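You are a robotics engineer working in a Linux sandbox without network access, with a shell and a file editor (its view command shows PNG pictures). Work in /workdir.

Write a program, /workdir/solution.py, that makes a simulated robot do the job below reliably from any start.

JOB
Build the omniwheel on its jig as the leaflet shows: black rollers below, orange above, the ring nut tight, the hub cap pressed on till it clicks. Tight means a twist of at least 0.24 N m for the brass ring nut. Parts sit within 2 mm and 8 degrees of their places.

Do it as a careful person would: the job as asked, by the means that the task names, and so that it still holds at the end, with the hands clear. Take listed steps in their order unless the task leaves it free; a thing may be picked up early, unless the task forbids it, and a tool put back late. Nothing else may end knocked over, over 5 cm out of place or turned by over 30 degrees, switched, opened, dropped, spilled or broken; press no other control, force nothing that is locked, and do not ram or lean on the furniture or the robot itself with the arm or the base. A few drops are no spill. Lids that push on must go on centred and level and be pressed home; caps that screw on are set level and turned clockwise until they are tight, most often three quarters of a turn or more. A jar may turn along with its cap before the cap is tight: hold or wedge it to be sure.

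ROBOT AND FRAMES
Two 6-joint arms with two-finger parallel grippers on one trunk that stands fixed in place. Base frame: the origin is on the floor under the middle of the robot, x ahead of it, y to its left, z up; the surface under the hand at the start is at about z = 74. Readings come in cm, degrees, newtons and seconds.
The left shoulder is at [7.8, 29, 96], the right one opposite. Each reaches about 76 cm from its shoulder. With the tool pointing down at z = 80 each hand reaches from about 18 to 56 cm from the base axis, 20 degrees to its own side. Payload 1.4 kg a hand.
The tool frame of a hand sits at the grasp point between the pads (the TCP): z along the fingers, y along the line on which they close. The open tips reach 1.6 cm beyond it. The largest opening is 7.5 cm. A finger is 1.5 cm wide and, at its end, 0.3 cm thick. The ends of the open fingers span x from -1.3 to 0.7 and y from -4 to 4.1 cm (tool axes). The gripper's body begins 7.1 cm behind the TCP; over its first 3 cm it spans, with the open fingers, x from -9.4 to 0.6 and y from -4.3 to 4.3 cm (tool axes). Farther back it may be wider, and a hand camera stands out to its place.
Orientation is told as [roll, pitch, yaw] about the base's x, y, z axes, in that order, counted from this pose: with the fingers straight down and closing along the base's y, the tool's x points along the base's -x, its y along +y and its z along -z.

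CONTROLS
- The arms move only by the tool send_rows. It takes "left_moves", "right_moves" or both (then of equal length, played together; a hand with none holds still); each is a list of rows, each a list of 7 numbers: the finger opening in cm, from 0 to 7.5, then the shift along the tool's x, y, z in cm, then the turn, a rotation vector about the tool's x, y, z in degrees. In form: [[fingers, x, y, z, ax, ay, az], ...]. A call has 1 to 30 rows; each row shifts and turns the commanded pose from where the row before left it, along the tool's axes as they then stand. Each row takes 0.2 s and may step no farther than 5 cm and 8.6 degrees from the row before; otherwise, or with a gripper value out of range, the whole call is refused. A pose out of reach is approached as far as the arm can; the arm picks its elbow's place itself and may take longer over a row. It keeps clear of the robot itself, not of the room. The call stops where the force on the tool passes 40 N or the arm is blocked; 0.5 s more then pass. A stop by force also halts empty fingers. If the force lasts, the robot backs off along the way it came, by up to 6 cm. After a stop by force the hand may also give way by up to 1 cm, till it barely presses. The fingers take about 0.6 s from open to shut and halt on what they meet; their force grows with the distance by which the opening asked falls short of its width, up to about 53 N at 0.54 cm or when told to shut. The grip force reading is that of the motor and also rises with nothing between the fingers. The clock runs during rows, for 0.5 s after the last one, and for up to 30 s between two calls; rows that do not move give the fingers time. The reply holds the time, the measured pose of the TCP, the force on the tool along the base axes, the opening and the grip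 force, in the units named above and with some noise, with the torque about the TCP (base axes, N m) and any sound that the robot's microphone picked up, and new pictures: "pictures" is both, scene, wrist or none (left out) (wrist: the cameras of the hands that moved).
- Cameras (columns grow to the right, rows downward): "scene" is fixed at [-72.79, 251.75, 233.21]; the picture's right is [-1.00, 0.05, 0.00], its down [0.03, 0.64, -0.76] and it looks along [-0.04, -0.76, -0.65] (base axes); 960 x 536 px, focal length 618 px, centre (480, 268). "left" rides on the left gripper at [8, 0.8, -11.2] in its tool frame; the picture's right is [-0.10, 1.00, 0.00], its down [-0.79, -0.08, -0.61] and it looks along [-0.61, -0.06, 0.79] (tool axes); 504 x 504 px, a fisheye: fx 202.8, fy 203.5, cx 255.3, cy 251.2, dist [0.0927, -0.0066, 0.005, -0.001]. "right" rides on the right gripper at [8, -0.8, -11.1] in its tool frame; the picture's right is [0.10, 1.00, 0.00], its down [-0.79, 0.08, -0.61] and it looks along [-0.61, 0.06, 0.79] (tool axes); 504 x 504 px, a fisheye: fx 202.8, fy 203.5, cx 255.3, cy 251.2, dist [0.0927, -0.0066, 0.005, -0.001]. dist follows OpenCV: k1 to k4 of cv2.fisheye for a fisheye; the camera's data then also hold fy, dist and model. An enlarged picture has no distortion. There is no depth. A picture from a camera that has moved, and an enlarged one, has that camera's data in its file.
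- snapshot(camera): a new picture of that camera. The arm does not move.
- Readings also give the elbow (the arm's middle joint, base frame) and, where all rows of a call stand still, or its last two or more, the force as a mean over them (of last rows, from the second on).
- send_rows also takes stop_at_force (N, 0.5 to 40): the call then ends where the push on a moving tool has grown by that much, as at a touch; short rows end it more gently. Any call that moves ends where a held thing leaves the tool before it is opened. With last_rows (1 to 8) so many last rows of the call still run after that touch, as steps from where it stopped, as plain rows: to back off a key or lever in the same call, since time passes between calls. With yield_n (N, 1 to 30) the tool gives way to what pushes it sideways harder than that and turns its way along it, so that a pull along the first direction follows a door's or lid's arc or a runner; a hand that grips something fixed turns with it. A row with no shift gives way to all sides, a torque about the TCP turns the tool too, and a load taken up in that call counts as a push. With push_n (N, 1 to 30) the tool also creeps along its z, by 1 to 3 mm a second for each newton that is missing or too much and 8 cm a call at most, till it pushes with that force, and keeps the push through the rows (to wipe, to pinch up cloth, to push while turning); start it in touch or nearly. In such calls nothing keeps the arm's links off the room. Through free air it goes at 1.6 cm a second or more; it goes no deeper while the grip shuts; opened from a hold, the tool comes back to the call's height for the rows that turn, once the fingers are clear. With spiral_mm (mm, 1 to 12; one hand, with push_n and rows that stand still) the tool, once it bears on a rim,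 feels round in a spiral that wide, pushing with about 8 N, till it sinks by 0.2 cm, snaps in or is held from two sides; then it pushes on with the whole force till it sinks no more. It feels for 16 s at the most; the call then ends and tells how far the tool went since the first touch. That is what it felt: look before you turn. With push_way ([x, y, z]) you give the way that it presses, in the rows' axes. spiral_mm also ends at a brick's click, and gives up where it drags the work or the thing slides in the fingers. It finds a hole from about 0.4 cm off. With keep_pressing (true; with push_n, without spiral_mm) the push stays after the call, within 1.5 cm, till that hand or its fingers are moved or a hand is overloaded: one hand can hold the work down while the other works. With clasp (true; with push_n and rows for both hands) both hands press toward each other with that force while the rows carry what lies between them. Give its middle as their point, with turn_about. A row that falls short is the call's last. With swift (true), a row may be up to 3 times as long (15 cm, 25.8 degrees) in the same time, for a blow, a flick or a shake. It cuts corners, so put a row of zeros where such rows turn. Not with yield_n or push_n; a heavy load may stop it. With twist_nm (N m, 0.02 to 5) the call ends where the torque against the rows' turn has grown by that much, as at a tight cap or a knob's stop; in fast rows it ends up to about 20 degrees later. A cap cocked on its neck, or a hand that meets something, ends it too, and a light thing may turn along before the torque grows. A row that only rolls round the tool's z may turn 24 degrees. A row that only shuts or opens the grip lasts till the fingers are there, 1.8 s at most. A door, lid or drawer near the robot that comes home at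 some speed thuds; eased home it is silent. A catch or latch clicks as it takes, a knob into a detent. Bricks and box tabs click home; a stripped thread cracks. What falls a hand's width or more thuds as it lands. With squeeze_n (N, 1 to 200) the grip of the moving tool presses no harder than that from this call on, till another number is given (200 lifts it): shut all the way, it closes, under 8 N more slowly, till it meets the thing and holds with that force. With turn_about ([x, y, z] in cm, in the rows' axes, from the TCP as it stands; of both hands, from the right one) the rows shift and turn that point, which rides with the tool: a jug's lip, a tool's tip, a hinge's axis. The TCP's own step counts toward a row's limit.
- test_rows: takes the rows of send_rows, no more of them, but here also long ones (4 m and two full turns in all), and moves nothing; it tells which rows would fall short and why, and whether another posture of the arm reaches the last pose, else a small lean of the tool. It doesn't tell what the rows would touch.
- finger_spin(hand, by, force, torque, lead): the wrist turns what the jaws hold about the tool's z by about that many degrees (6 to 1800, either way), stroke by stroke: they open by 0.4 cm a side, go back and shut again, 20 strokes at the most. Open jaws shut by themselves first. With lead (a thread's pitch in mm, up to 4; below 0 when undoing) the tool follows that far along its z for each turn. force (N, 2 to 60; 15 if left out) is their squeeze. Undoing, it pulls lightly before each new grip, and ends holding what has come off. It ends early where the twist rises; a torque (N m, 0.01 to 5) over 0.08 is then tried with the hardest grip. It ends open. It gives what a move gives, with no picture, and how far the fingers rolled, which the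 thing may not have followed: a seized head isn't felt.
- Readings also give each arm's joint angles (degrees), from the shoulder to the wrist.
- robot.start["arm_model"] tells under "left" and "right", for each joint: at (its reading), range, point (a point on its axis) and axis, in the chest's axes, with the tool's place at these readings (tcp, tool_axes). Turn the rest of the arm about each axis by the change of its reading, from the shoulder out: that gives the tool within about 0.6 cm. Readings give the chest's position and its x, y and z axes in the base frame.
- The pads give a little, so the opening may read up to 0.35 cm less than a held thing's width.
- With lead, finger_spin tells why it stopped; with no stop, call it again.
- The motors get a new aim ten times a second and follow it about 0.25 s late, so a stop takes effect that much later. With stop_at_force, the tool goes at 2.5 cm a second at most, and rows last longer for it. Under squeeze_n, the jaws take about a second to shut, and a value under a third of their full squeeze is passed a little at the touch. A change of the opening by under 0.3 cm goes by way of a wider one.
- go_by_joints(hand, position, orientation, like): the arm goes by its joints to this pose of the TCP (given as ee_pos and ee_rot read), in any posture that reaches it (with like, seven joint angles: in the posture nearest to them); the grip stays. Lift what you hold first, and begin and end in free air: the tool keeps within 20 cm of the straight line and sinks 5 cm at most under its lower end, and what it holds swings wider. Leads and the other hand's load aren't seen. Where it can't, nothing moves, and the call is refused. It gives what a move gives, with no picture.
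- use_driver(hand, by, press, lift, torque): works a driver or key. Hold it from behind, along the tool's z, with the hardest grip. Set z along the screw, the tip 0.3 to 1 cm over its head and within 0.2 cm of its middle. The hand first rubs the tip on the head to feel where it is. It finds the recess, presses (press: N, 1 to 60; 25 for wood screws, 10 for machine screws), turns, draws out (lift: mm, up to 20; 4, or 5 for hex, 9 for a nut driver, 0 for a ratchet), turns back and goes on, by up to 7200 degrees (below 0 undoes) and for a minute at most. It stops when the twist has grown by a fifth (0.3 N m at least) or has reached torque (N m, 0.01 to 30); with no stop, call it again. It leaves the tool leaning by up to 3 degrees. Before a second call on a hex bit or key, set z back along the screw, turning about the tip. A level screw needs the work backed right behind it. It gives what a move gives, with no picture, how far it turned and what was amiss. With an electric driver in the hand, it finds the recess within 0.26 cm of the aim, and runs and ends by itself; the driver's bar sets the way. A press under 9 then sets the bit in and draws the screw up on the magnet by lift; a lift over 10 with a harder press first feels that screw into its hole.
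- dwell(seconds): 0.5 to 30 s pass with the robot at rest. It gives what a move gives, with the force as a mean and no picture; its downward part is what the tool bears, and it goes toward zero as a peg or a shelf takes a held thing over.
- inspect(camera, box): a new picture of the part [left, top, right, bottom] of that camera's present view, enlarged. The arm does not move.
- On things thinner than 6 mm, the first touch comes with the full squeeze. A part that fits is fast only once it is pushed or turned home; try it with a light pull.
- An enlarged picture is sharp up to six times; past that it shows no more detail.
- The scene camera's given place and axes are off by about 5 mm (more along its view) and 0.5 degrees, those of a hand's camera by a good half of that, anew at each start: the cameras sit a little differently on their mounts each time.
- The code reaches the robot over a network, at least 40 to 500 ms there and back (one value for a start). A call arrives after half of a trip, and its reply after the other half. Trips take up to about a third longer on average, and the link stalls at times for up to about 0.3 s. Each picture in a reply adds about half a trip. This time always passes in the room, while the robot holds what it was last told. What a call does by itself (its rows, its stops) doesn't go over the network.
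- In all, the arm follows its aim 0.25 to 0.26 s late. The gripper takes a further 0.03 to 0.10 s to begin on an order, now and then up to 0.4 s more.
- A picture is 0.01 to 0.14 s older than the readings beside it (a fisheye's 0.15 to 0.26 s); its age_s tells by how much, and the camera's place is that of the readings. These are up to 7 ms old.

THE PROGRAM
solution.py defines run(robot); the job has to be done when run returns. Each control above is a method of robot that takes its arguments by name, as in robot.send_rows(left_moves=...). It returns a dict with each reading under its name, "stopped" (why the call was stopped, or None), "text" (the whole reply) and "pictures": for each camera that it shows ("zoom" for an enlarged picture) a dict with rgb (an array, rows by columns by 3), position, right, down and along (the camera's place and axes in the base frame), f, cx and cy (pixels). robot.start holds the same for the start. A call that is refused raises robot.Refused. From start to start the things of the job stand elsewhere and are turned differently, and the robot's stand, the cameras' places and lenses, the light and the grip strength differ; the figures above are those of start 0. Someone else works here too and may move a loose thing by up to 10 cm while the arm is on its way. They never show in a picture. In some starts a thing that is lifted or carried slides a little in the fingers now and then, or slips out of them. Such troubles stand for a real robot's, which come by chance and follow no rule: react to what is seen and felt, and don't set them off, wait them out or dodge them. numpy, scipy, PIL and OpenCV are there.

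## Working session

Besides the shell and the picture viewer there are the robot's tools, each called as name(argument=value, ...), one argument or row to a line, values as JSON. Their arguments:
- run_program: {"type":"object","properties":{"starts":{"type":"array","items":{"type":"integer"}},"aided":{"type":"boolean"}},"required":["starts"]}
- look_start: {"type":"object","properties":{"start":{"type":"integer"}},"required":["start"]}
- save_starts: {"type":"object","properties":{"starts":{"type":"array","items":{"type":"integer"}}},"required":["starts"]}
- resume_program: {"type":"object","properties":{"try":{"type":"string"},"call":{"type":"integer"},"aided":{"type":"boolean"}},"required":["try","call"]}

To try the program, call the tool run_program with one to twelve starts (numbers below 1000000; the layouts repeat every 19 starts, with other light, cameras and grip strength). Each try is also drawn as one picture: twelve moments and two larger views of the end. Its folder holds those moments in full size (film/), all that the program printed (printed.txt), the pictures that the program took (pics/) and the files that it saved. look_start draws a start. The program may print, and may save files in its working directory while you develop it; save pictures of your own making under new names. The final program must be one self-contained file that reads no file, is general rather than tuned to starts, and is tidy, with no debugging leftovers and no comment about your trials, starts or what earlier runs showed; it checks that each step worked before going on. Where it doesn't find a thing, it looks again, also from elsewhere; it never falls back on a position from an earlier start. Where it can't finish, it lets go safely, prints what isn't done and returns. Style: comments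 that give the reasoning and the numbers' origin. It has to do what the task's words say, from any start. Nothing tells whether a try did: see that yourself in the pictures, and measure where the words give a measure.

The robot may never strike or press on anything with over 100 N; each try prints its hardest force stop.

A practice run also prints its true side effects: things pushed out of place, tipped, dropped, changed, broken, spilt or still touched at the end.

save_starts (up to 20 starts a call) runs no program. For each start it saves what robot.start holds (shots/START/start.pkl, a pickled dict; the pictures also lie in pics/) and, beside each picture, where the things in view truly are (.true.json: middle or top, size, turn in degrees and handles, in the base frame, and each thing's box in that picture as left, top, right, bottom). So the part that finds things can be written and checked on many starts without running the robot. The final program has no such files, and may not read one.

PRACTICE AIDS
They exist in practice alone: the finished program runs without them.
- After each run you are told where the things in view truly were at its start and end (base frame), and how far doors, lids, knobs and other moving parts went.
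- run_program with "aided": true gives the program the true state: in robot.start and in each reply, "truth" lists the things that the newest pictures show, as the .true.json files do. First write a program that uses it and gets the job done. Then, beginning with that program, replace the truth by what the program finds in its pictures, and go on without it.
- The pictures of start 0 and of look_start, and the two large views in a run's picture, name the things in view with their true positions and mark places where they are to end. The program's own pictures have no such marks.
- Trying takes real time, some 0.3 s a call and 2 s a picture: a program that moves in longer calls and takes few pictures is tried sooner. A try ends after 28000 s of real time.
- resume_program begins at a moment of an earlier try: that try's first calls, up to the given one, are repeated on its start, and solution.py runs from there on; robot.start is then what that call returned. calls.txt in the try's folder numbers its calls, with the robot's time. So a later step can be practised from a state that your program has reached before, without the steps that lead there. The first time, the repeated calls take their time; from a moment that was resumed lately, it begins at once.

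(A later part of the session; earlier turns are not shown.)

```bash
cd /workdir && ls && wc -l src/* && cat src/a_geometry.py src/c_parts.py src/c_zkinds.py
```

```text
dev_head.py
dev_run.py
dims.py
e.py
ed.py
lib.py
mk.sh
mont.py
my
old
pics
plot.py
runs
shots
sm.py
solution.py
src
start0
t1.py
t10.py
t11.py
t12.py
t2.py
t3.py
t4.py
t5.py
t6.py
t7.py
t8.py
t9.py
tr.py
x6.py
x7.py
x8.py
   85 src/a_geometry.py
  194 src/b_shapes.py
   42 src/c_parts.py
   31 src/c_zhand.py
   88 src/c_zkinds.py
  204 src/d_vision.py
  106 src/e_colours.py
  305 src/f_arm.py
  265 src/g_cell.py
  135 src/h_plan.py
  314 src/i_job.py
 1769 total
from collections import namedtuple
from copy import copy
from itertools import product

import cv2
import numpy as np
from scipy.spatial.transform import Rotation

TABLE_Z = 74.0


class Unfinished(Exception):
    """The job can't go on; the text tells why."""


# ---------------------------------------------------------------- poses (4 x 4, cm, degrees)

def shift(x=0.0, y=0.0, z=0.0):
    pose = np.eye(4)
    pose[:3, 3] = x, y, z
    return pose


def _turn(i, j, degrees):
    pose = np.eye(4)
    c, s = np.cos(np.radians(degrees)), np.sin(np.radians(degrees))
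    pose[i, i], pose[i, j], pose[j, i], pose[j, j] = c, -s, s, c
    return pose


def rx(degrees):
    return _turn(1, 2, degrees)


def ry(degrees):
    return _turn(2, 0, degrees)


def rz(degrees):
    return _turn(0, 1, degrees)


def inv(pose):
    out = np.eye(4)
    out[:3, :3] = pose[:3, :3].T
    out[:3, 3] = -pose[:3, 3] @ pose[:3, :3]
    return out


def apply(pose, points):
    return np.asarray(points, float) @ pose[:3, :3].T + pose[:3, 3]


def nudged(pose, step):
    """The pose shifted by step[:3] and turned about its own origin by step[3:], in outer axes."""
    out = pose.copy()
    out[:3, :3] = cv2.Rodrigues(np.radians(np.asarray(step[3:], float)))[0] @ pose[:3, :3]
    out[:3, 3] += step[:3]
    return out


def difference(start, goal):
    """The step for which nudged(start, step) is the goal."""
    turn = Rotation.from_matrix(goal[:3, :3] @ start[:3, :3].T).as_rotvec(degrees=True)
    return np.r_[goal[:3, 3] - start[:3, 3], turn]


def norm(vectors):
    return np.linalg.norm(vectors, axis=-1)


def unit(vectors):
    return vectors / np.maximum(norm(vectors), 1e-9)[..., None]


def yaw_of(pose):
    return np.degrees(np.arctan2(pose[1, 0], pose[0, 0]))


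def tilt_of(pose):
    return np.degrees(np.arccos(np.clip(pose[2, 2], -1, 1)))


def wrapped(angle, period=360.0):
    return (angle + period / 2) % period - period / 2


# ---------------------------------------------------------------- the parts, measured in close-up pictures

DISC_RADIUS, POCKET_FLOOR, POCKET_HALF = 4.8, 2.855, 1.2
AXLE_RADIUS, SLOT_HALF, SLOT_END, SLOT_DEPTH = 4.0, 0.3, 1.68, 0.46
BORE, PIN_RADIUS = 2.25, 0.18


def star(slots, turned=0):
    """A disc's outline: six pockets, the first along x, with or without the slots for the pins."""
    wall = [(POCKET_FLOOR, POCKET_HALF)]
    if slots:
        inner, outer = AXLE_RADIUS - SLOT_HALF, AXLE_RADIUS + SLOT_HALF
        wall += [(inner, POCKET_HALF), (inner, SLOT_END), (outer, SLOT_END), (outer, POCKET_HALF)]
    wall = np.array(wall)
    corner = np.degrees(np.arcsin(POCKET_HALF / DISC_RADIUS))
    next_wall = (wall[::-1] * [1, -1]) @ rz(60)[:2, :2].T
    sixth = np.r_[wall, polar(DISC_RADIUS, np.linspace(corner, 60 - corner, 9)), next_wall]
    return [np.vstack([sixth @ rz(turned + 60 * k)[:2, :2].T for k in range(6)]), hexagon(BORE)]


def slotted_layer(bottom, top, turned=0):
    return Prism(star(False, turned), bottom, top - SLOT_DEPTH), Prism(star(True, turned), top - SLOT_DEPTH, top)


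JIG = Shape(Prism([rectangle(-5, 5, -5.5, 5.5)], 0, 0.8), Turned([(2.8, 0.8), (2.8, 2.4)]),
            Prism([circle(2.8), hexagon(3.8)], 2.4, 3.0, rz(30)))
JIG.edges = JIG.edges[(norm(JIG.edges[:, :2]) > 2.5) | (JIG.edges[:, 2] > 2.99)]    # of the socket, only the rim is crisp
GREY = Shape(*slotted_layer(0, 1.3))
WHITE = Shape(Prism(star(False), 0, 0.85), *slotted_layer(0.85, 2.15, 30))
BLUE = Shape(Prism(star(False, 30), 0, 0.9), Prism([circle(1.9), hexagon(BORE)], 0.9, 2.5))
HUB = Shape(Prism([hexagon(3.4)], 0.12, 0.72), Prism([hexagon(2.2)], 0.72, 5.6), Turned([(0.77, 5.6), (0.77, 8.28), (0.65, 8.42)]))
# A roller's axis is its x. The steel pins mirror their surroundings, so their ends aren't looked for.
BARREL = Turned([(1.005 - 0.125 * z ** 2, z) for z in np.linspace(-1.075, 1.075, 12)], frame=ry(90))
ROLLER = Shape(BARREL, unseen=[Turned([(PIN_RADIUS, -1.6), (PIN_RADIUS, 1.6)], frame=ry(90))])
NUT = Shape(Turned([(1.68, 0), (1.68, 0.9)], 0.835))
CAP = Shape(Turned([(1.2, 0), (1.2, 1.04), (1.06, 1.2)]))
RIBS = (-4.3, -1.5, 1.5, 4.3)
RACK = Shape(Prism([rectangle(-5.55, 5.55, -7.15, 7.15)], 0, 0.4),
             Prism([rectangle(x - 0.17, x + 0.17, -6, 6) for x in RIBS], 0.4, 1.0),
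             unseen=[Prism([rectangle(x - 0.17, x + 0.17, y - 0.7, y + 0.7) for x in RIBS for y in (-5, 0, 5)], 1.0, 1.4)])


# ---------------------------------------------------------------- how each kind of thing is found, held and fitted

PAD_OUTLINE = along_path(np.array([[0.6, 0, -1], [0.6, 0, TIP], [-0.62, 0, TIP], [-2.85, 0, -1]]))[:, :3]


class Grip:
    """A way to hold a part: the tool's pose in the part's frame, and the width between the pads."""

    def __init__(self, tool, width, cost=0.0):
        self.tool, self.width, self.cost = tool, width, cost


def pitched_grips(point, yaws, depth, width, cost=0.0, pitches=(-30, -15, 0, 10, 20, 28, 35, 42, 48, 53)):
    """Grips with a level closing line and the fingertips sunk by depth below the point, evenly on both sides of it."""
    grips = []
    for pitch in pitches:
        turn = ry(-pitch) @ DOWN
        ahead, _, up = apply(turn, PAD_OUTLINE).T
        sunk = ahead[up < up.min() + depth]
        tool = shift(-(sunk.min() + sunk.max()) / 2, 0, -up.min() - depth) @ turn
        grips += [Grip(shift(*point) @ rz(yaw) @ tool, width, cost) for yaw in yaws]
    return grips


def yaws(step, span=360):
    return np.array([rz(yaw) for yaw in np.arange(0, span, step)])


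class Look:
    """One way a thing may lie. spots: (height, radius of its colour, radius at which that colour has ended);
    poses: the turns to try in a close picture; floors: the heights of what it may lie on."""

    def __init__(self, spots, poses, floors=(0,)):
        self.spots, self.poses, self.floors = spots, poses, floors


class Kind:
    """turns: those that leave the part as it is. seats: its places in the frame of its holder, the part that takes it.
    mouth, entry: how far over its seat the close fit begins, and where it is clear of the work altogether.
    drops: the least and the greatest height over its seat at which it is let go. weight: in N."""

    def __init__(self, name, shape, colour, looks, count=1, turns=None, grips=(), holder=None, seats=(),
                 mouth=0.0, entry=0.0, drops=(0.0, 0.2), weight=0.1):
        self.name, self.shape, self.colour, self.looks, self.count = name, shape, colour, looks, count
        self.turns, self.grips, self.holder, self.seats = turns, grips, holder, seats
        self.mouth, self.entry, self.drops, self.weight = mouth, entry, drops, weight


SHAFT_TOP, STUD_TOP, SOCKET_DEPTH = 5.85, 8.4, 0.6
ONLY_TO_FETCH = 30      # the cost of a grip that is good for moving a part, but not for fitting it


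def disc_kind(name, shape, colour, face, grips, tooth, height):
    """A disc whose seat is at this height on the hub. Pinching its nearest tooth reaches 4.6 cm farther."""
    by_tooth = pitched_grips((*polar(4.6, [tooth])[0], face), [tooth + 180], min(face - 0.25, 1), 2.57, ONLY_TO_FETCH, (35, 42, 48))
    return Kind(name, shape, colour, [Look([(face, 4.5, 5.8)], yaws(6, 60))], 1, yaws(60), grips + by_tooth,
                WHEEL_HUB, [shift(z=height)], SHAFT_TOP - height, STUD_TOP - height, weight=0.6)


def roller_kind(colour, holder, face, turned):
    """A roller is held round its barrel or by the ends of its pins. The fingers can't enter the disc, so
    they take it by their very tips, which lets its barrel into the pocket before they open."""
    grips = pitched_grips((0, 0, 0), [0], 0.55, 2.0) + [Grip(rz(90) @ DOWN @ shift(-0.1, 0, 0.4 - TIP), 3.2)]
    turns = np.array([rz(flip) @ rx(roll) for flip in (0, 180) for roll in range(-60, 61, 6)])
    seats = [turn @ rz(turned) @ shift(AXLE_RADIUS, 0, face - SLOT_DEPTH + PIN_RADIUS) @ rz(90) for turn in yaws(60)]
    look = Look([(1.1, 0.8, 2.2)], shift(z=1) @ yaws(12, 180), (0, 0.8, 2))
    return Kind(colour + " roller", ROLLER, colour, [look], 6, turns, grips, holder, seats, 1.25, 1.25, (0.22, 1.0))


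FIXED_JIG = Kind("jig", JIG, "dark", [Look([(0.9, 5, 7.5)], yaws(6, 180))])
FIXED_RACK = Kind("rack", RACK, "steel", [Look([(0.5, 5.5, 8.5)], yaws(4, 180))], 2)
WHEEL_HUB = Kind("hub", HUB, "plain", [Look([(7.6, 0.6, 2.2), (6.2, 0.6, 2.6), (0.5, 1.8, 3)], yaws(10, 60), (0, 0.8))],
                 1, yaws(60), pitched_grips((0, 0, 5.5), [90], 1.8, 2.2), FIXED_JIG,
                 [shift(z=3.0 - SOCKET_DEPTH) @ rz(30)], SOCKET_DEPTH, SOCKET_DEPTH, weight=0.8)
GREY_DISC = disc_kind("grey disc", GREY, "grey", 1.3, pitched_grips((0, 0, 1.3), [90], 0.95, 2 * POCKET_FLOOR), 30, 0.8)
WHITE_DISC = disc_kind("white disc", WHITE, "white", 2.15, pitched_grips((0, 0, 2.15), [0], 0.95, 2 * POCKET_FLOOR), 0, 2.1)
BLUE_DISC = disc_kind("blue disc", BLUE, "blue", 0.9, pitched_grips((0, 0, 2.5), [0, 20, 40], 1.2, 3.8), 0, 4.3)
BLACK_ROLLER = roller_kind("black", GREY_DISC, 1.3, 0)
ORANGE_ROLLER = roller_kind("orange", WHITE_DISC, 2.15, 30)
RING_NUT = Kind("ring nut", NUT, "brass", [Look([(0.8, 1.6, 2.6)], yaws(360), (0, 0.8, 2))], 1, yaws(10),
                pitched_grips((0, 0, 0.9), [0], 0.68, 3.36), WHEEL_HUB, [shift(z=6.9)], 1.5, 1.5, weight=0.4)
HUB_CAP = Kind("hub cap", CAP, "red", [Look([(1, 0.9, 2.2)], yaws(360), (0, 0.8, 2))], 1, yaws(10),
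               pitched_grips((0, 0, 1.2), [0], 0.85, 2.4), WHEEL_HUB, [shift(z=7.8)], 0.6, 0.6)
LEAFLET = [WHEEL_HUB, GREY_DISC, BLACK_ROLLER, WHITE_DISC, ORANGE_ROLLER, BLUE_DISC, RING_NUT, HUB_CAP]
# Large things are looked for first, since they hide and carry the small ones.
SEARCH_ORDER = [FIXED_RACK, WHITE_DISC, GREY_DISC, BLUE_DISC, WHEEL_HUB, RING_NUT, HUB_CAP, ORANGE_ROLLER, BLACK_ROLLER]
```

```bash
cd /workdir && cat src/f_arm.py
```

```text
# ---------------------------------------------------------------- the arms

# Joint ranges and link lengths are those of the robot's arm model. The elbow's range begins where it is straight.
JOINT_RANGE = np.array([[-148, 173], [-88, 118], [13.8, 175], [-88, 88], [2, 178], [-118, 118]])
UPPER_ARM, FOREARM, FOREARM_RISE, WRIST_LINK = 26.4, 24.5, 6.0, 7.4
FULL_SPAN = UPPER_ARM + np.hypot(FOREARM, FOREARM_RISE)
WRIST_TO_TOOL = ry(90) @ shift(4.4, 0, 16.63)
# Rough masses (link, kg, centre): they only have to tell how a joint's load changes with the posture.
LINK_MASSES = [(1, 1.3, [0, 0, 13]), (2, 0.9, [12, 0, 5]), (3, 0.45, [5, 0, 5]), (4, 0.35, [2, 0, 0]),
               (5, 0.7, [8, 0, -0.7])]
SOFTNESS = np.degrees(1 / np.array([80, 80, 80, 10, 10, 10]))    # degrees per N m, from the torque readings
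FRICTION_LAG = np.array([0.17, 0.4, 0.17, 0.18, 0.2, 0.2])        # degrees by which a joint stops short of its aim
BASE_PLAY = 0.14    # the first joint carries no weight, so it trails its motor by this many degrees
# The arm's errors: base pose (6), joint offsets (6), give in degrees per N m (6), pose of the hand on the wrist (6).
# The usual values and their spread come from pictures of a fixed object taken in many postures.
USUAL_ERRORS = np.r_[0, 0, 0.35, 0, -0.95, 0,  0, 0.95, 0, 0, 0, 0,
                     0, 0.03, 0, 0.55, 1.1, 0,  0.05, 0, 0.05, -0.13, -0.38, 0]
ERROR_SPREAD = np.r_[3, 3, 0.25, 0.25, 0.25, 4,  0.01, 0.45, 0.35, 0.3, 3, 3,
                     0.01, 0.03, 0.05, 0.2, 0.3, 0.15,  0.06, 0.03, 0.06, 0.1, 0.1, 0.05]
# Each degree of offset in the wrist's pitch comes with this shift of the whole arm, which takes most of it back.
TRIM = np.array([0.365, 0, -0.12])
PITCH_ERROR = 4 * np.r_[TRIM, np.eye(21)[6]]
ERROR_PRIOR = np.linalg.inv(np.diag(ERROR_SPREAD ** 2) + np.outer(PITCH_ERROR, PITCH_ERROR))


def link_frames(side, joints):
    """The frames after each joint, and the tool's. side: 1 left, -1 right."""
    frames = [shift(6, 30 * side, 96) @ rz(-side * joints[0])]
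    for link in (shift(2) @ ry(joints[1]), shift(z=UPPER_ARM) @ ry(joints[2] - 90),
                 shift(FOREARM, 0, FOREARM_RISE) @ ry(joints[3]), shift(WRIST_LINK) @ rz(side * (joints[4] - 90)),
                 rx(-side * joints[5]), WRIST_TO_TOOL):
        frames.append(frames[-1] @ link)
    return np.array(frames)


def joint_axes(side, frames):
    return frames[range(6), :3, [2, 1, 1, 1, 2, 0]] * np.array([-side, 1, 1, 1, side, -side])[:, None]


def joint_loads(side, joints):
    frames = link_frames(side, joints)
    moments = np.zeros((6, 3))
    for link, mass, centre in LINK_MASSES:
        levers = apply(frames[link], centre) - frames[:link + 1, :3, 3]
        moments[:link + 1, :2] += 0.0981 * mass * levers[:, 1::-1] * [-1, 1]
    return (moments * joint_axes(side, frames)).sum(1)


def least_slack(trim):
    """The elbow takes up the arm's trim r. With the span u short of full, that costs r^2 / 4u of reach,
    so stretching any further than this gains nothing."""
    return 0.6 * norm(trim) + 0.1


def solve_joints(side, tools, trim=None):
    """The inverse of link_frames for one or many tool poses. Out of reach, the arm comes out stretched."""
    wrist = tools @ inv(WRIST_TO_TOOL)
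    x, y, z = np.moveaxis(wrist[..., :3, 3] - [6, 30 * side, 96], -1, 0)
    heading = np.arctan2(y, x)
    c, s = np.cos(heading)[..., None], np.sin(heading)[..., None]
    ahead, aside = c * wrist[..., 0, :] + s * wrist[..., 1, :], c * wrist[..., 1, :] - s * wrist[..., 0, :]
    dip = np.arctan2(-wrist[..., 2, 0], ahead[..., 0])
    swing, roll = np.arcsin(np.clip(aside[..., 0], -1, 1)), np.arctan2(-aside[..., 2], aside[..., 1])
    out, up = np.hypot(x, y) - 2 - WRIST_LINK * np.cos(dip), z + WRIST_LINK * np.sin(dip)
    span, forearm = np.hypot(out, up), np.hypot(FOREARM, FOREARM_RISE)
    if trim is not None:
        slack, along = FULL_SPAN - span, (out * np.cos(heading) * trim[0] + up * trim[2]) / span
        span = FULL_SPAN - np.maximum((slack + np.sqrt(np.maximum(slack ** 2 - along ** 2, 0))) / 2, least_slack(trim))

    def corner(a, b, opposite):
        return np.arccos(np.clip((a ** 2 + b ** 2 - opposite ** 2) / (2 * a * b), -1, 1))

    shoulder = np.arctan2(out, up) - corner(span, UPPER_ARM, forearm)
    elbow = np.pi - corner(UPPER_ARM, forearm, span) + np.arctan2(FOREARM_RISE, FOREARM)
    return np.degrees(np.stack([-side * heading, shoulder, elbow, dip + np.pi / 2 - shoulder - elbow,
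                                np.pi / 2 + side * swing, -side * roll], -1))


def camera_pose(picture):
    pose = shift(*picture["position"])
    pose[:3, :3] = Rotation.from_matrix(np.c_[picture["right"], picture["down"], picture["along"]]).as_matrix()
    return pose


class Arm:
    """One arm. Poses are true ones, as far as the arm has learnt its errors; joints are the motors' readings."""

    def __init__(self, robot, name):
        self.robot, self.name, self.side = robot, name, 1 if name == "left" else -1
        self.base = np.array([6, 30 * self.side, 96])
        self.errors, self.sightings = USUAL_ERRORS.copy(), []
        self.joints, self.play, self.opening, self.burden, self.mat = None, 0.0, 7.5, 0.0, None
        self.read(robot.start)
        self.lens = robot.start["pictures"][name]
        self.aim = self.told_pose       # the commanded pose, from which the next row counts
        self.told_mount = inv(self.told_pose) @ camera_pose(self.lens)
        self.mount = self.told_mount

    # ---- where the tool is

    def read(self, reply):
        # The joint angles give the finer orientation, the tool's reading the finer position.
        told = link_frames(self.side, np.delete(reply[self.name + "_joint angles"], 2))[-1]
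        told[:3, 3] = reply[self.name + "_ee_pos"]
        self.pass_through(solve_joints(self.side, told))
        self.gap = reply[self.name + "_finger_gap"]
        self.force = np.array(reply[self.name + "_wrist_force"])
        self.torque = np.array(reply[self.name + "_ft_torque"])
        return reply

    def pass_through(self, joints):
        if self.joints is not None:
            self.play = np.clip(self.play + self.joints[0] - joints[0], -BASE_PLAY, BASE_PLAY)
        self.joints = joints

    def _ends(self):
        base = shift(*self.base)
        return nudged(base, self.errors[:6]) @ inv(base), nudged(np.eye(4), self.errors[18:])

    def _bend(self, loads):
        return self.errors[6:12] + self.errors[12:18] * loads

    @property
    def trim(self):
        return USUAL_ERRORS[:3] + TRIM * self.errors[9]

    def _stretch(self, frames):
        """The direction from shoulder to wrist, the trim along it, and how far the span is short of full."""
        span = frames[3, :3, 3] - frames[1, :3, 3]
        return unit(span), self.trim @ unit(span), max(FULL_SPAN - norm(span), 0.8 * least_slack(self.trim))

    def true_frames(self, joints, play=0.0):
        base, hand = self._ends()
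        bend = self._bend(joint_loads(self.side, joints)) + [play, 0, 0, 0, 0, 0]
        frames = base @ link_frames(self.side, joints + bend)
        direction, along, slack = self._stretch(frames)
        frames[3:, :3, 3] -= direction * along ** 2 / (4 * slack)
        frames[-1] = frames[-1] @ hand
        return frames

    @property
    def told_pose(self):
        return link_frames(self.side, self.joints)[-1]

    @property
    def pose(self):
        return self.true_frames(self.joints, self.play)[-1]

    def joints_for(self, tools):
        """The joint readings at which the tool has this pose. Many poses share one estimate of the give."""
        base, hand = self._ends()
        bent = solve_joints(self.side, inv(base) @ tools @ inv(hand), self.trim)
        joints = bent - self._bend(np.array([0, 10, 5.5, 0.8, 0, 0]))
        return bent - self._bend(joint_loads(self.side, joints)) if joints.ndim == 1 else joints

    def room(self, joints):
        """Degrees from each joint to the nearer end of its range."""
        low = JOINT_RANGE[:, 0] + np.eye(6)[2] * (2 * np.degrees(np.arccos(1 - least_slack(self.trim) / FULL_SPAN)) + 1)
        return np.minimum(joints - low, JOINT_RANGE[:, 1] - joints)

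    def learn(self, seen, true, weights=np.ones(6)):
        """Refits the errors, given that what this arm sees at one pose truly has the other."""
        others = [s for s in self.sightings if np.abs(s[0] - self.joints).max() > 5 or (s[-1] != weights).any()]
        self.sightings = others + [(self.joints, self.play, inv(self.pose) @ seen, true, weights)]
        for _ in range(4 if len(self.sightings) < 10 else 1):
            matrix, vector = ERROR_PRIOR, ERROR_PRIOR @ (USUAL_ERRORS - self.errors)
            for joints, play, in_tool, goal, weight in self.sightings:
                frames = self.true_frames(joints, play)
                there, tool_axes = frames[-1] @ in_tool, frames[-1, :3, :3].T

                def turns(axes, pivots):
                    return np.c_[np.radians(np.cross(axes, there[:3, 3] - pivots)), axes]

                by_joint = turns(joint_axes(self.side, frames), frames[:6, :3, 3])
                slopes = np.vstack([np.eye(3, 6), turns(np.eye(3), self.base), by_joint,
                                    by_joint * joint_loads(self.side, joints)[:, None],
                                    tool_axes @ np.eye(3, 6), turns(tool_axes, frames[-1, :3, 3])])
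                # What the model leaves unexplained is about 0.7 mm and 0.2 degrees; far more counts for less.
                miss, scale = difference(there, goal), weight / np.repeat([0.07, 0.2], 3)
                scale = scale ** 2 / np.sqrt(1 + (norm(miss * scale) / 5) ** 2)
                matrix, vector = matrix + slopes * scale @ slopes.T, vector + slopes * scale @ miss
            self.errors = self.errors + np.linalg.solve(matrix, vector)

    # ---- pictures

    def _view(self, picture):
        self.pass_through(solve_joints(self.side, camera_pose(picture) @ inv(self.told_mount)))
        tool = self.pose
        return View(picture, tool @ self.mount, hand_bodies(tool, self.gap))

    def glance(self):
        glance = Glance(self._view(self.robot.snapshot(camera=self.name)["pictures"][self.name]))
        self.mat = glance.mat
        return glance

    @property
    def camera(self):
        tool = self.pose
        return Camera(self.lens, tool @ self.mount, hand_bodies(tool, self.gap))

    def sees(self, centre, radius, within, clear=0.9):
        """Whether this ball is near enough, this much clear of the hand, and seen from well above."""
        camera = self.camera
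        pixels = camera.pixels(camera.facing(centre, np.r_[circle(radius), circle(radius / 3)]))
        sight = centre - camera.pose[:3, 3]
        if norm(sight) > within or unit(sight)[2] > -0.6 or not camera.shows(pixels).all():
            return False
        return open_sight(camera)[tuple(pixels.astype(int).T[::-1])].mean() > clear

    def zoom(self, *balls):
        """An enlarged picture of these balls, each a centre and a radius."""
        camera = self.camera
        pixels = camera.pixels(np.vstack([camera.facing(centre, circle(radius)) for centre, radius in balls]))
        half = np.clip(np.ptp(pixels, axis=0).max() / 2, camera.size[0] / 12, 150)     # sharp up to six times
        middle = np.clip((pixels.min(0) + pixels.max(0)) / 2, half, camera.size - half)
        box = [int(v) for v in (*(middle - half), *(middle + half))]
        return self._view(self.robot.inspect(camera=self.name, box=box)["pictures"]["zoom"])

    def find_mount(self):
        """The camera sits a little off its told place; the open fingers in its picture tell how."""
        picture = self.robot.inspect(camera=self.name, box=[140, 140, 370, 370])["pictures"]["zoom"]
        view = View(picture, self.told_mount, [(PALM, np.eye(4))])
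        fit = best_of(fit_pose(view, OPEN_FINGERS, np.eye(4), [0.5] * 6, reach=reach) for reach in (0.25, 0.5, 0.9))
        if fit.support > 0.55:
            self.mount = inv(fit.pose) @ self.told_mount
        return fit.support > 0.55

    # ---- moves

    def send(self, aims, **options):
        """Plays a row for each of these aims. Rows count to two decimals, so the aim is kept track of in the same way."""
        rows = []
        for aim in aims:
            step = np.round(difference(np.eye(4), inv(self.aim) @ aim), 2)
            self.aim = self.aim @ nudged(np.eye(4), step)
            rows.append([round(float(self.opening), 2), *step.tolist()])
        for first in range(0, len(rows), 30):
            reply = self.read(self.robot.send_rows(**{self.name + "_moves": rows[first:first + 30]}, **options))
            if reply["stopped"]:
                self.aim = self.told_pose
                break
        return reply

    def _steps_along(self, postures):
        tools = [link_frames(self.side, joints)[-1] for joints in postures]
        return np.array([difference(np.eye(4), inv(a) @ b) for a, b in zip(tools, tools[1:])])

    def _paced(self, path, stride):
        """Postures along the path, one for each row."""
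        fine = np.vstack([path[:1]] + [np.linspace(a, b, int(np.abs(b - a).max() / 3) + 2)[1:] for a, b in zip(path, path[1:])])
        steps = self._steps_along(fine)
        # The angle by which the elbow takes up the trim changes by 1 degree a row at most, however fast the arm goes.
        stretches = [self._stretch(link_frames(self.side, joints)) for joints in fine]
        taken_up = np.degrees([along * np.sqrt(2 / (FULL_SPAN * slack)) for _, along, slack in stretches])
        effort = np.r_[0, np.cumsum(np.max([norm(steps[:, :3]) / stride, norm(steps[:, 3:]) / 8.2, np.abs(np.diff(taken_up)) / 0.9,
                                            np.abs(np.diff(fine, axis=0)).max(1) / 12], axis=0))]
        marks = np.linspace(0, effort[-1], int(effort[-1]) + 2)
        return np.stack([np.interp(marks, effort, column) for column in fine.T], 1)

    def strain(self, joints, lift):
        """How far beyond these joints the aim has to lie for the tool to push up by so many newtons."""
        frames = link_frames(self.side, joints)
        levers = np.cross(joint_axes(self.side, frames), apply(frames[-1], [0, 0, 1]) - frames[:6, :3, 3])[:, 2] / 100
        return (SOFTNESS + self.errors[12:18]) * levers * lift

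    def follow(self, *legs, stride=3.5, press=0.0, lead=0.0, **options):
        """Goes through each leg's joint readings in rows of at most stride cm, with a row of rest between the legs.
        press: the downward force. lead: how far the aim runs ahead of the joints, till the last row."""
        postures = [solve_joints(self.side, self.aim)]
        for leg in legs:
            leg = [joints + lead + self.strain(joints, self.burden - press) for joints in leg]
            postures += list(self._paced(np.r_[postures[-1:], np.clip(leg, *JOINT_RANGE.T)], stride))
        if np.any(lead):
            postures.append(postures[-1] - lead)
        for joints in postures:
            if abs(joints[0] - postures[-1][0]) > 4 * BASE_PLAY:
                self.pass_through(joints)
        return self.send([link_frames(self.side, joints)[-1] for joints in postures[2:]], **options)

    def line(self, start, goal):
        """Joint readings along the straight way between two poses."""
        way = difference(start, goal)
        count = int(max(norm(way[:3]) / 0.8, norm(way[3:]) / 4)) + 1
        return [self.joints_for(nudged(start, way * (k + 1) / count)) for k in range(count)]

    def glide(self, goal, stride=0.6, **options):
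        """A short straight move, with the aim ahead of each joint by as much as friction holds it back."""
        path = np.array(self.line(self.pose, goal))
        # The first motor has to cross its play to move the arm; once the arm is there, it rests in the middle of it.
        path[:, 0] += 0.8 * np.clip(3 * (path[-1, 0] - self.joints[0] - self.play), -BASE_PLAY, BASE_PLAY)
        return self.follow(path, stride=stride, lead=FRICTION_LAG * np.tanh((path[-1] - self.joints) / 0.22), **options)

    def settle(self, goal, tolerance=0.07):
        """Brings the tool to a pose in free air. Each move scatters by about 1 mm, so it may take a few."""
        for _ in range(7):
            self.glide(goal)
            miss = difference(goal, self.pose)
            if norm(miss[:2]) < tolerance and abs(miss[2]) < 1.5 * tolerance and norm(miss[3:]) < 0.8:
                return

    def set_fingers(self, opening, **options):
        self.opening = opening
        return self.send([self.aim] * 2, **options)
```

```bash
cd /workdir && cat src/i_job.py
```

```text
# ---------------------------------------------------------------- the job

SQUEEZE = 20
IN_HAND = np.array([0.3, 0.04, 0.3, 3, 6, 2])       # how far a held part may be off its planned pose, in tool axes
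ON_THE_WORK = np.array([0.3, 0.3, 0.3, 5, 5, 5])
WORK_AT_REST = np.array([0.3, 0.3, 0.2, 1, 1, 3])
READY_SPOT = np.array([36, 0, TABLE_Z])             # both hands can stand upright here and turn every way


class Slipped(Exception):
    """The part is no longer between the fingers."""


def in_axes_of(pose, spread):
    axes = np.kron(np.eye(2), pose[:3, :3])
    return axes * spread ** 2 @ axes.T


def most_like(poses, pose):
    """That one of the poses which is turned most nearly like this one."""
    return poses[np.argmax((poses[:, :3, :3] * pose[:3, :3]).sum((1, 2)))]


class Assembler(Cell):

    def wheel(self):
        return [thing for thing in self.things if thing.seat is not None]

    def holder_of(self, kind):
        return self.every(kind.holder)[0]

    # ---- taking and setting down

    def lose(self, thing, near):
        self.things.remove(thing)
        self.search_near(thing.kind, near)

    def confirm(self, thing):
        arm = self.nearer_arm(thing.middle)
        there = self.refine(arm, self.look(arm, thing.middle, thing.kind.shape.radius + 2, 24), thing)
        if not there:
            self.lose(thing, thing.middle)
        return there

    def pick_up(self, thing, pick):
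        arm, planned = pick.arm, thing.pose
        arm.opening = pick.opening
        self.travel(arm, raised(pick.tool, HOVER), descent=1)
        if not self.refine(arm, arm.zoom((thing.middle, thing.kind.shape.radius + 1.5)), thing):
            return False
        moved = difference(planned, thing.pose)
        if norm(moved[:3]) > 0.6 or norm(moved[3:]) > 10:
            return False
        tool = thing.pose @ inv(planned) @ pick.tool
        arm.settle(raised(tool, 1.7), 0.15)
        arm.settle(tool, 0.1)
        arm.set_fingers(0, squeeze_n=SQUEEZE)
        if not -0.4 < arm.gap - pick.grip.width < 0.2:
            arm.set_fingers(pick.opening)
            return False
        self.held, self.in_hand, self.width = thing, inv(tool) @ thing.pose, pick.grip.width
        arm.burden = thing.kind.weight
        return True

    def check_held(self, arm):
        if arm.gap < self.width - 0.7:
            raise Slipped()

    def let_go(self, arm):
        arm.set_fingers(min(self.width + LET_GO, WIDEST))
        self.held.pose, self.held.covariance = arm.pose @ self.in_hand, np.diag(ON_THE_WORK ** 2)
        self.held, arm.burden = None, 0.0

    def free_spots(self, thing):
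        """A few places with room all round, near the spot that suits both hands best."""
        level = thing.kind.looks[0].poses[0]
        size = norm(thing.kind.shape.edges[:, :2]).max()
        room = GRID_STEP * cv2.distanceTransform(np.uint8(self.roof(thing) < 0.1), cv2.DIST_L2, 5) + 1.5 - size
        costs = 0.25 * norm(GRID - READY_SPOT) + 1.5 * np.maximum(4 - room, 0)
        costs[(room < 1.2) | (GRID[..., 0] < 27 + size) | (norm(GRID - self.things[0].pose[:3, 3]) < 10 + size)] = 99
        seats, seat_costs = [], []
        for _ in range(6):
            spot = GRID.reshape(-1, 3)[costs.argmin()]
            seats += [shift(*spot) @ rz(yaw) @ level for yaw in (-40, 0, 40)]
            seat_costs += [costs.min()] * 3
            costs[norm(GRID - spot) < 8] = 99
        return Target(seats, seat_costs, HOVER, (0.0, 0.3))

    def set_down(self, arm, place):
        thing = self.held
        self.travel(arm, raised(place.tool, place.drop + 1.2), descent=1)
        self.check_held(arm)
        arm.glide(raised(place.tool, place.drop - 0.15))
        self.let_go(arm)
        thing.pose, thing.laid_ready = place.tool @ self.in_hand, True

    def draw_near(self, thing):
        """Presses lightly on a part that is beyond the grip's reach and draws it toward the shoulder."""
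        reach = reach_over(self, thing)
        if reach is None:
            return False
        (arm, tool, beyond), planned = reach, thing.middle
        arm.opening = 0
        self.travel(arm, raised(tool, 1.2), descent=1)
        self.refine(arm, arm.zoom((thing.middle, thing.kind.shape.radius + 1.5)), thing)
        if norm(thing.middle - planned) > 1:
            return True
        tool, inward = shift(*(thing.middle - planned)) @ tool, unit((arm.base - planned) * [1, 1, 0])
        stroke = 4 * inward
        if thing.kind.shape is ROLLER:
            # Across its axis it rolls, at half the finger's speed; the stroke ends before the tip is over its crest.
            axis = thing.pose[:3, 0]
            stroke = 1.8 * beyond * inward + (4 - 1.8 * beyond) * (axis @ inward) * axis
        arm.settle(raised(tool, 0.4), 0.15)
        arm.glide(tool, press=2)
        arm.glide(shift(*stroke) @ tool, stride=0.4, press=2)
        arm.glide(raised(arm.pose, 1.5))
        thing.pose, thing.covariance = shift(*stroke / 2) @ thing.pose, np.diag(ON_THE_TABLE ** 2)
        return True

    def move_aside(self, thing, depth=0):
        """Lays the thing on a free spot, or takes a step toward that. False if nothing can be done."""
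        spots = self.free_spots(thing)
        plan = make_plan(self, thing, spots, 2 * ONLY_TO_FETCH)
        if plan:
            if self.pick_up(thing, plan[0]):
                self.set_down(self.working, plan[1])
            return True
        blocker = in_the_way(self, thing, spots) if depth < 2 else None
        if blocker and (not self.confirm(blocker) or self.move_aside(blocker, depth + 1)):
            return True
        return norm((thing.middle - self.nearer_arm(thing.middle).base)[:2]) > 58 and self.draw_near(thing)

    # ---- fitting

    def free_seats(self, kind):
        taken = [thing.seat for thing in self.every(kind)]
        costs = [np.inf if number in taken else 0 for number in range(kind.count)]
        return Target(self.holder_of(kind).pose @ kind.seats, costs, kind.entry + 1, kind.drops)

    def sight_held(self, arm, view):
        shape, tool = self.held.kind.shape, arm.pose
        fit = best_of(fit_pose(view, shape, tool @ self.in_hand, in_axes_of(tool, IN_HAND), self.bodies(), reach) for reach in (0.2, 0.5))
        if fit.support > GOOD_SUPPORT:
            self.in_hand = inv(tool) @ fit.pose
        self.held.pose = tool @ self.in_hand
        return fit.support > GOOD_SUPPORT

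    def sight_holder(self, view, holder):
        """Where the picture shows the holder. A disc is fitted alone, since it has play on the hub."""
        parts = [holder] if holder.kind.holder is WHEEL_HUB else [self.things[0], *self.wheel()]
        group = Group([(part.kind.shape, inv(holder.pose) @ part.pose) for part in parts])
        others = [thing.body for thing in self.things if thing not in parts]
        fit = best_of(fit_pose(view, group, holder.pose, WORK_AT_REST, others, reach) for reach in (0.2, 0.45))
        return fit.pose if fit.support > 0.35 else None

    def line_up(self, arm, seat):
        """From a picture of the held part and its holder: the tool's pose that has the part in this seat,
        and how far over that the fingers must let go. None if the picture doesn't show them."""
        held, kind, holder = self.held, self.held.kind, self.holder_of(self.held.kind)
        self.check_held(arm)
        held.pose = arm.pose @ self.in_hand
        view = arm.zoom((held.middle, min(kind.shape.radius, 5) + 0.6), (holder.middle, 5.3))
        seen = self.sight_holder(view, holder) if self.sight_held(arm, view) else None
        if seen is None:
            return None, None
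        tool = most_like(holder.pose @ kind.seats[seat] @ kind.turns @ inv(self.in_hand), arm.pose)
        _, drop = place_cost(self, held, Grip(inv(self.in_hand), self.width), tool, (kind.drops[0], kind.mouth), np.inf)
        return seen @ inv(holder.pose) @ tool, kind.mouth if drop is None else drop

    def lower(self, arm, goal, heights):
        """Down by stages. The arm is soft, so a part that is caught only holds it back, with about 3 N for each cm."""
        for height in heights:
            stage = raised(goal, height)
            arm.glide(stage, stride=0.3)
            self.check_held(arm)
            if arm.pose[2, 3] > stage[2, 3] + 0.35:
                return False
        return True

    def insert(self, arm, seat):
        """Steers the held part over its seat by sight and lowers it; where it catches, lifts it and tries again."""
        kind, over_mouth = self.held.kind, False
        for _ in range(16):
            goal, drop = self.line_up(arm, seat)
            if goal is None:
                raise Unfinished("line-up")
            off = difference(goal, arm.pose)
            if off[2] > kind.entry > kind.mouth:
                arm.settle(raised(goal, kind.entry + 0.4), 0.12)
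            if not over_mouth or norm(off[:2]) > 0.07:
                arm.settle(raised(goal, kind.mouth + 0.3))
            if over_mouth and norm(off[:2]) < 0.16:
                if kind is RING_NUT or kind is HUB_CAP:
                    self.lower(arm, goal, np.arange(kind.mouth - 0.3, 0, -0.3))
                    return True
                if self.lower(arm, goal, np.r_[np.arange(kind.mouth - 0.8, drop + 0.4, -1.2), drop]):
                    return True
                arm.settle(raised(goal, kind.mouth + 0.35), 0.1)
            over_mouth = True
        return False

    def install(self, arm, thing, place):
        self.travel(arm, raised(place.tool, thing.kind.entry + 1), descent=1)
        if not self.insert(arm, place.seat):
            raise Unfinished("insert")
        self.before_release(arm, place.seat)
        if thing.kind is RING_NUT:
            self.screw_on(arm)
        elif thing.kind is HUB_CAP:
            self.press_on(arm)
        self.let_go(arm)
        self.inspect(arm, thing, place.seat)

    def arc(self, arm, axis, tool, start, end):
        """Joint readings for the tool turned about an upright axis from one angle to the other."""
        angles = np.linspace(start, end, int(abs(end - start) / 4) + 2)
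        return [arm.joints_for(shift(*axis) @ rz(angle) @ shift(*-axis) @ tool) for angle in angles]

    def screw_on(self, arm):
        nut = self.held
        axis, tool = (arm.pose @ self.in_hand)[:3, 3], arm.pose
        angles = np.arange(-90, 91, 5)
        fine = posture_costs(arm, np.array([shift(*axis) @ rz(a) @ shift(*-axis) @ tool for a in angles]), 0.5) < 1.5
        first, last, at = angles[fine].max(), angles[fine].min(), 0
        note('RANGE', first, last)
        for stroke in range(40):
            reply = arm.follow(self.arc(arm, axis, tool, at, last), press=1.5, twist_nm=0.2)
            note('STROKE', stroke, arm.force, arm.torque, (arm.pose @ self.in_hand)[:3, 3] - axis, arm.gap)
            if reply["stopped"]:
                break
            arm.follow([arm.joints])
            arm.set_fingers(self.width + 1.2)
            arm.follow(self.arc(arm, axis, tool, last, first))
            at = first
            hub = self.holder_of(RING_NUT)
            nut.pose = shift(*axis)
            view = arm.zoom((nut.middle, 4))
            fit = fit_pose(view, NUT, nut.pose, [0.1, 0.1, 0.3, 3, 3, 1], self.bodies(), 0.3)
            note('NUT', fit.support, fit.pose[:3, 3] - hub.pose[:3, 3], tilt_of(fit.pose)); shot('nut', view, [(NUT, fit.pose)])
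            if fit.support > GOOD_SUPPORT:
                tool, axis = shift(*(fit.pose[:3, 3] - axis)) @ tool, fit.pose[:3, 3]
            arm.settle(shift(*axis) @ rz(first) @ shift(*-axis) @ tool, 0.12)
            arm.set_fingers(0, squeeze_n=12)
        save_obj((self, arm, axis, tool), 'nut%03d.pkl' % SPY.n)

    def press_on(self, arm):
        joints = arm.joints
        save_obj((self, arm), 'cap%03d.pkl' % SPY.n)
        for force in range(4, 37, 4):
            reply = arm.follow([joints], press=force, stride=1)
            note('PRESS', force, arm.force, arm.joints - joints, difference(link_frames(arm.side, joints)[-1], arm.told_pose), reply['text'][-100:] if 'click' in reply['text'] else '')
            if "click" in reply["text"] or reply["stopped"]:
                break
        arm.follow([joints], stride=1)

    def before_release(self, arm, seat):
        pass

    def inspect(self, arm, thing, seat):
        """Looks from two sides whether the part is in this seat. If not, it is a loose part again, wherever it lies."""
        kind, holder = thing.kind, self.holder_of(thing.kind)
        thing.pose = proper = holder.pose @ kind.seats[seat]
        views = []
        for lean in (-20, 20):
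            view = self.look(arm, np.r_[holder.pose[:2, 3], thing.middle[2]], 7, 25, lean)
            seen = self.sight_holder(view, holder)
            if seen is not None:
                view.move(holder.pose @ inv(seen))
                views.append(view)
        if not views:
            raise Unfinished("the wheel no longer stands in its jig")
        starts = [proper @ shift(0, aside, up) for aside, up in ((0, 0), (-0.4, 0.5), (0.4, 0.5), (0, kind.mouth))]
        fit = best_of(fit_pose(views, kind.shape, start, ON_THE_WORK, self.bodies(thing), 0.25) for start in starts)
        thing.pose, thing.covariance = fit.pose, fit.covariance
        off = difference(most_like(proper @ kind.turns, fit.pose), fit.pose)
        if fit.support > GOOD_SUPPORT and norm(off[:3]) < 0.22 and norm(off[3:]) < 7:
            thing.seat = seat

    def fit_one(self, kind):
        loose = [thing for thing in self.every(kind) if thing.seat is None]
        if not loose:
            return self.survey()
        thing = min(loose, key=lambda thing: (thing.setbacks, not thing.laid_ready, norm(thing.middle - self.working.base)))
        strays = [other for other in self.things if other.kind.grips and other.seat is None and other is not thing
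                  and norm((other.middle - self.things[0].middle)[:2]) < 7.5 and kind is WHEEL_HUB]
        thing = strays[0] if strays else thing
        if not self.confirm(thing):
            return
        plan = None if strays else make_plan(self, thing, self.free_seats(kind), 25 if thing.laid_ready else 13)
        try:
            if plan:
                if self.pick_up(thing, plan[0]):
                    self.install(self.working, thing, plan[1])
                else:
                    thing.failed_grips.append(kind.grips.index(plan[0].grip))
            elif not self.move_aside(thing):
                thing.setbacks += 1
                if thing.setbacks > 1:
                    raise Unfinished("no grip on the " + thing.kind.name)
        except Slipped:
            self.held, self.working.burden, self.working.opening = None, 0.0, WIDEST
            self.lose(thing, np.r_[self.working.pose[:2, 3], TABLE_Z])

    def build(self, kinds=LEAFLET):
        for kind in kinds:
            for _ in range(3 * kind.count + 6):
                if sum(thing.kind is kind for thing in self.wheel()) == kind.count:
                    break
                self.fit_one(kind)
            else:
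                raise Unfinished("too many attempts")
```

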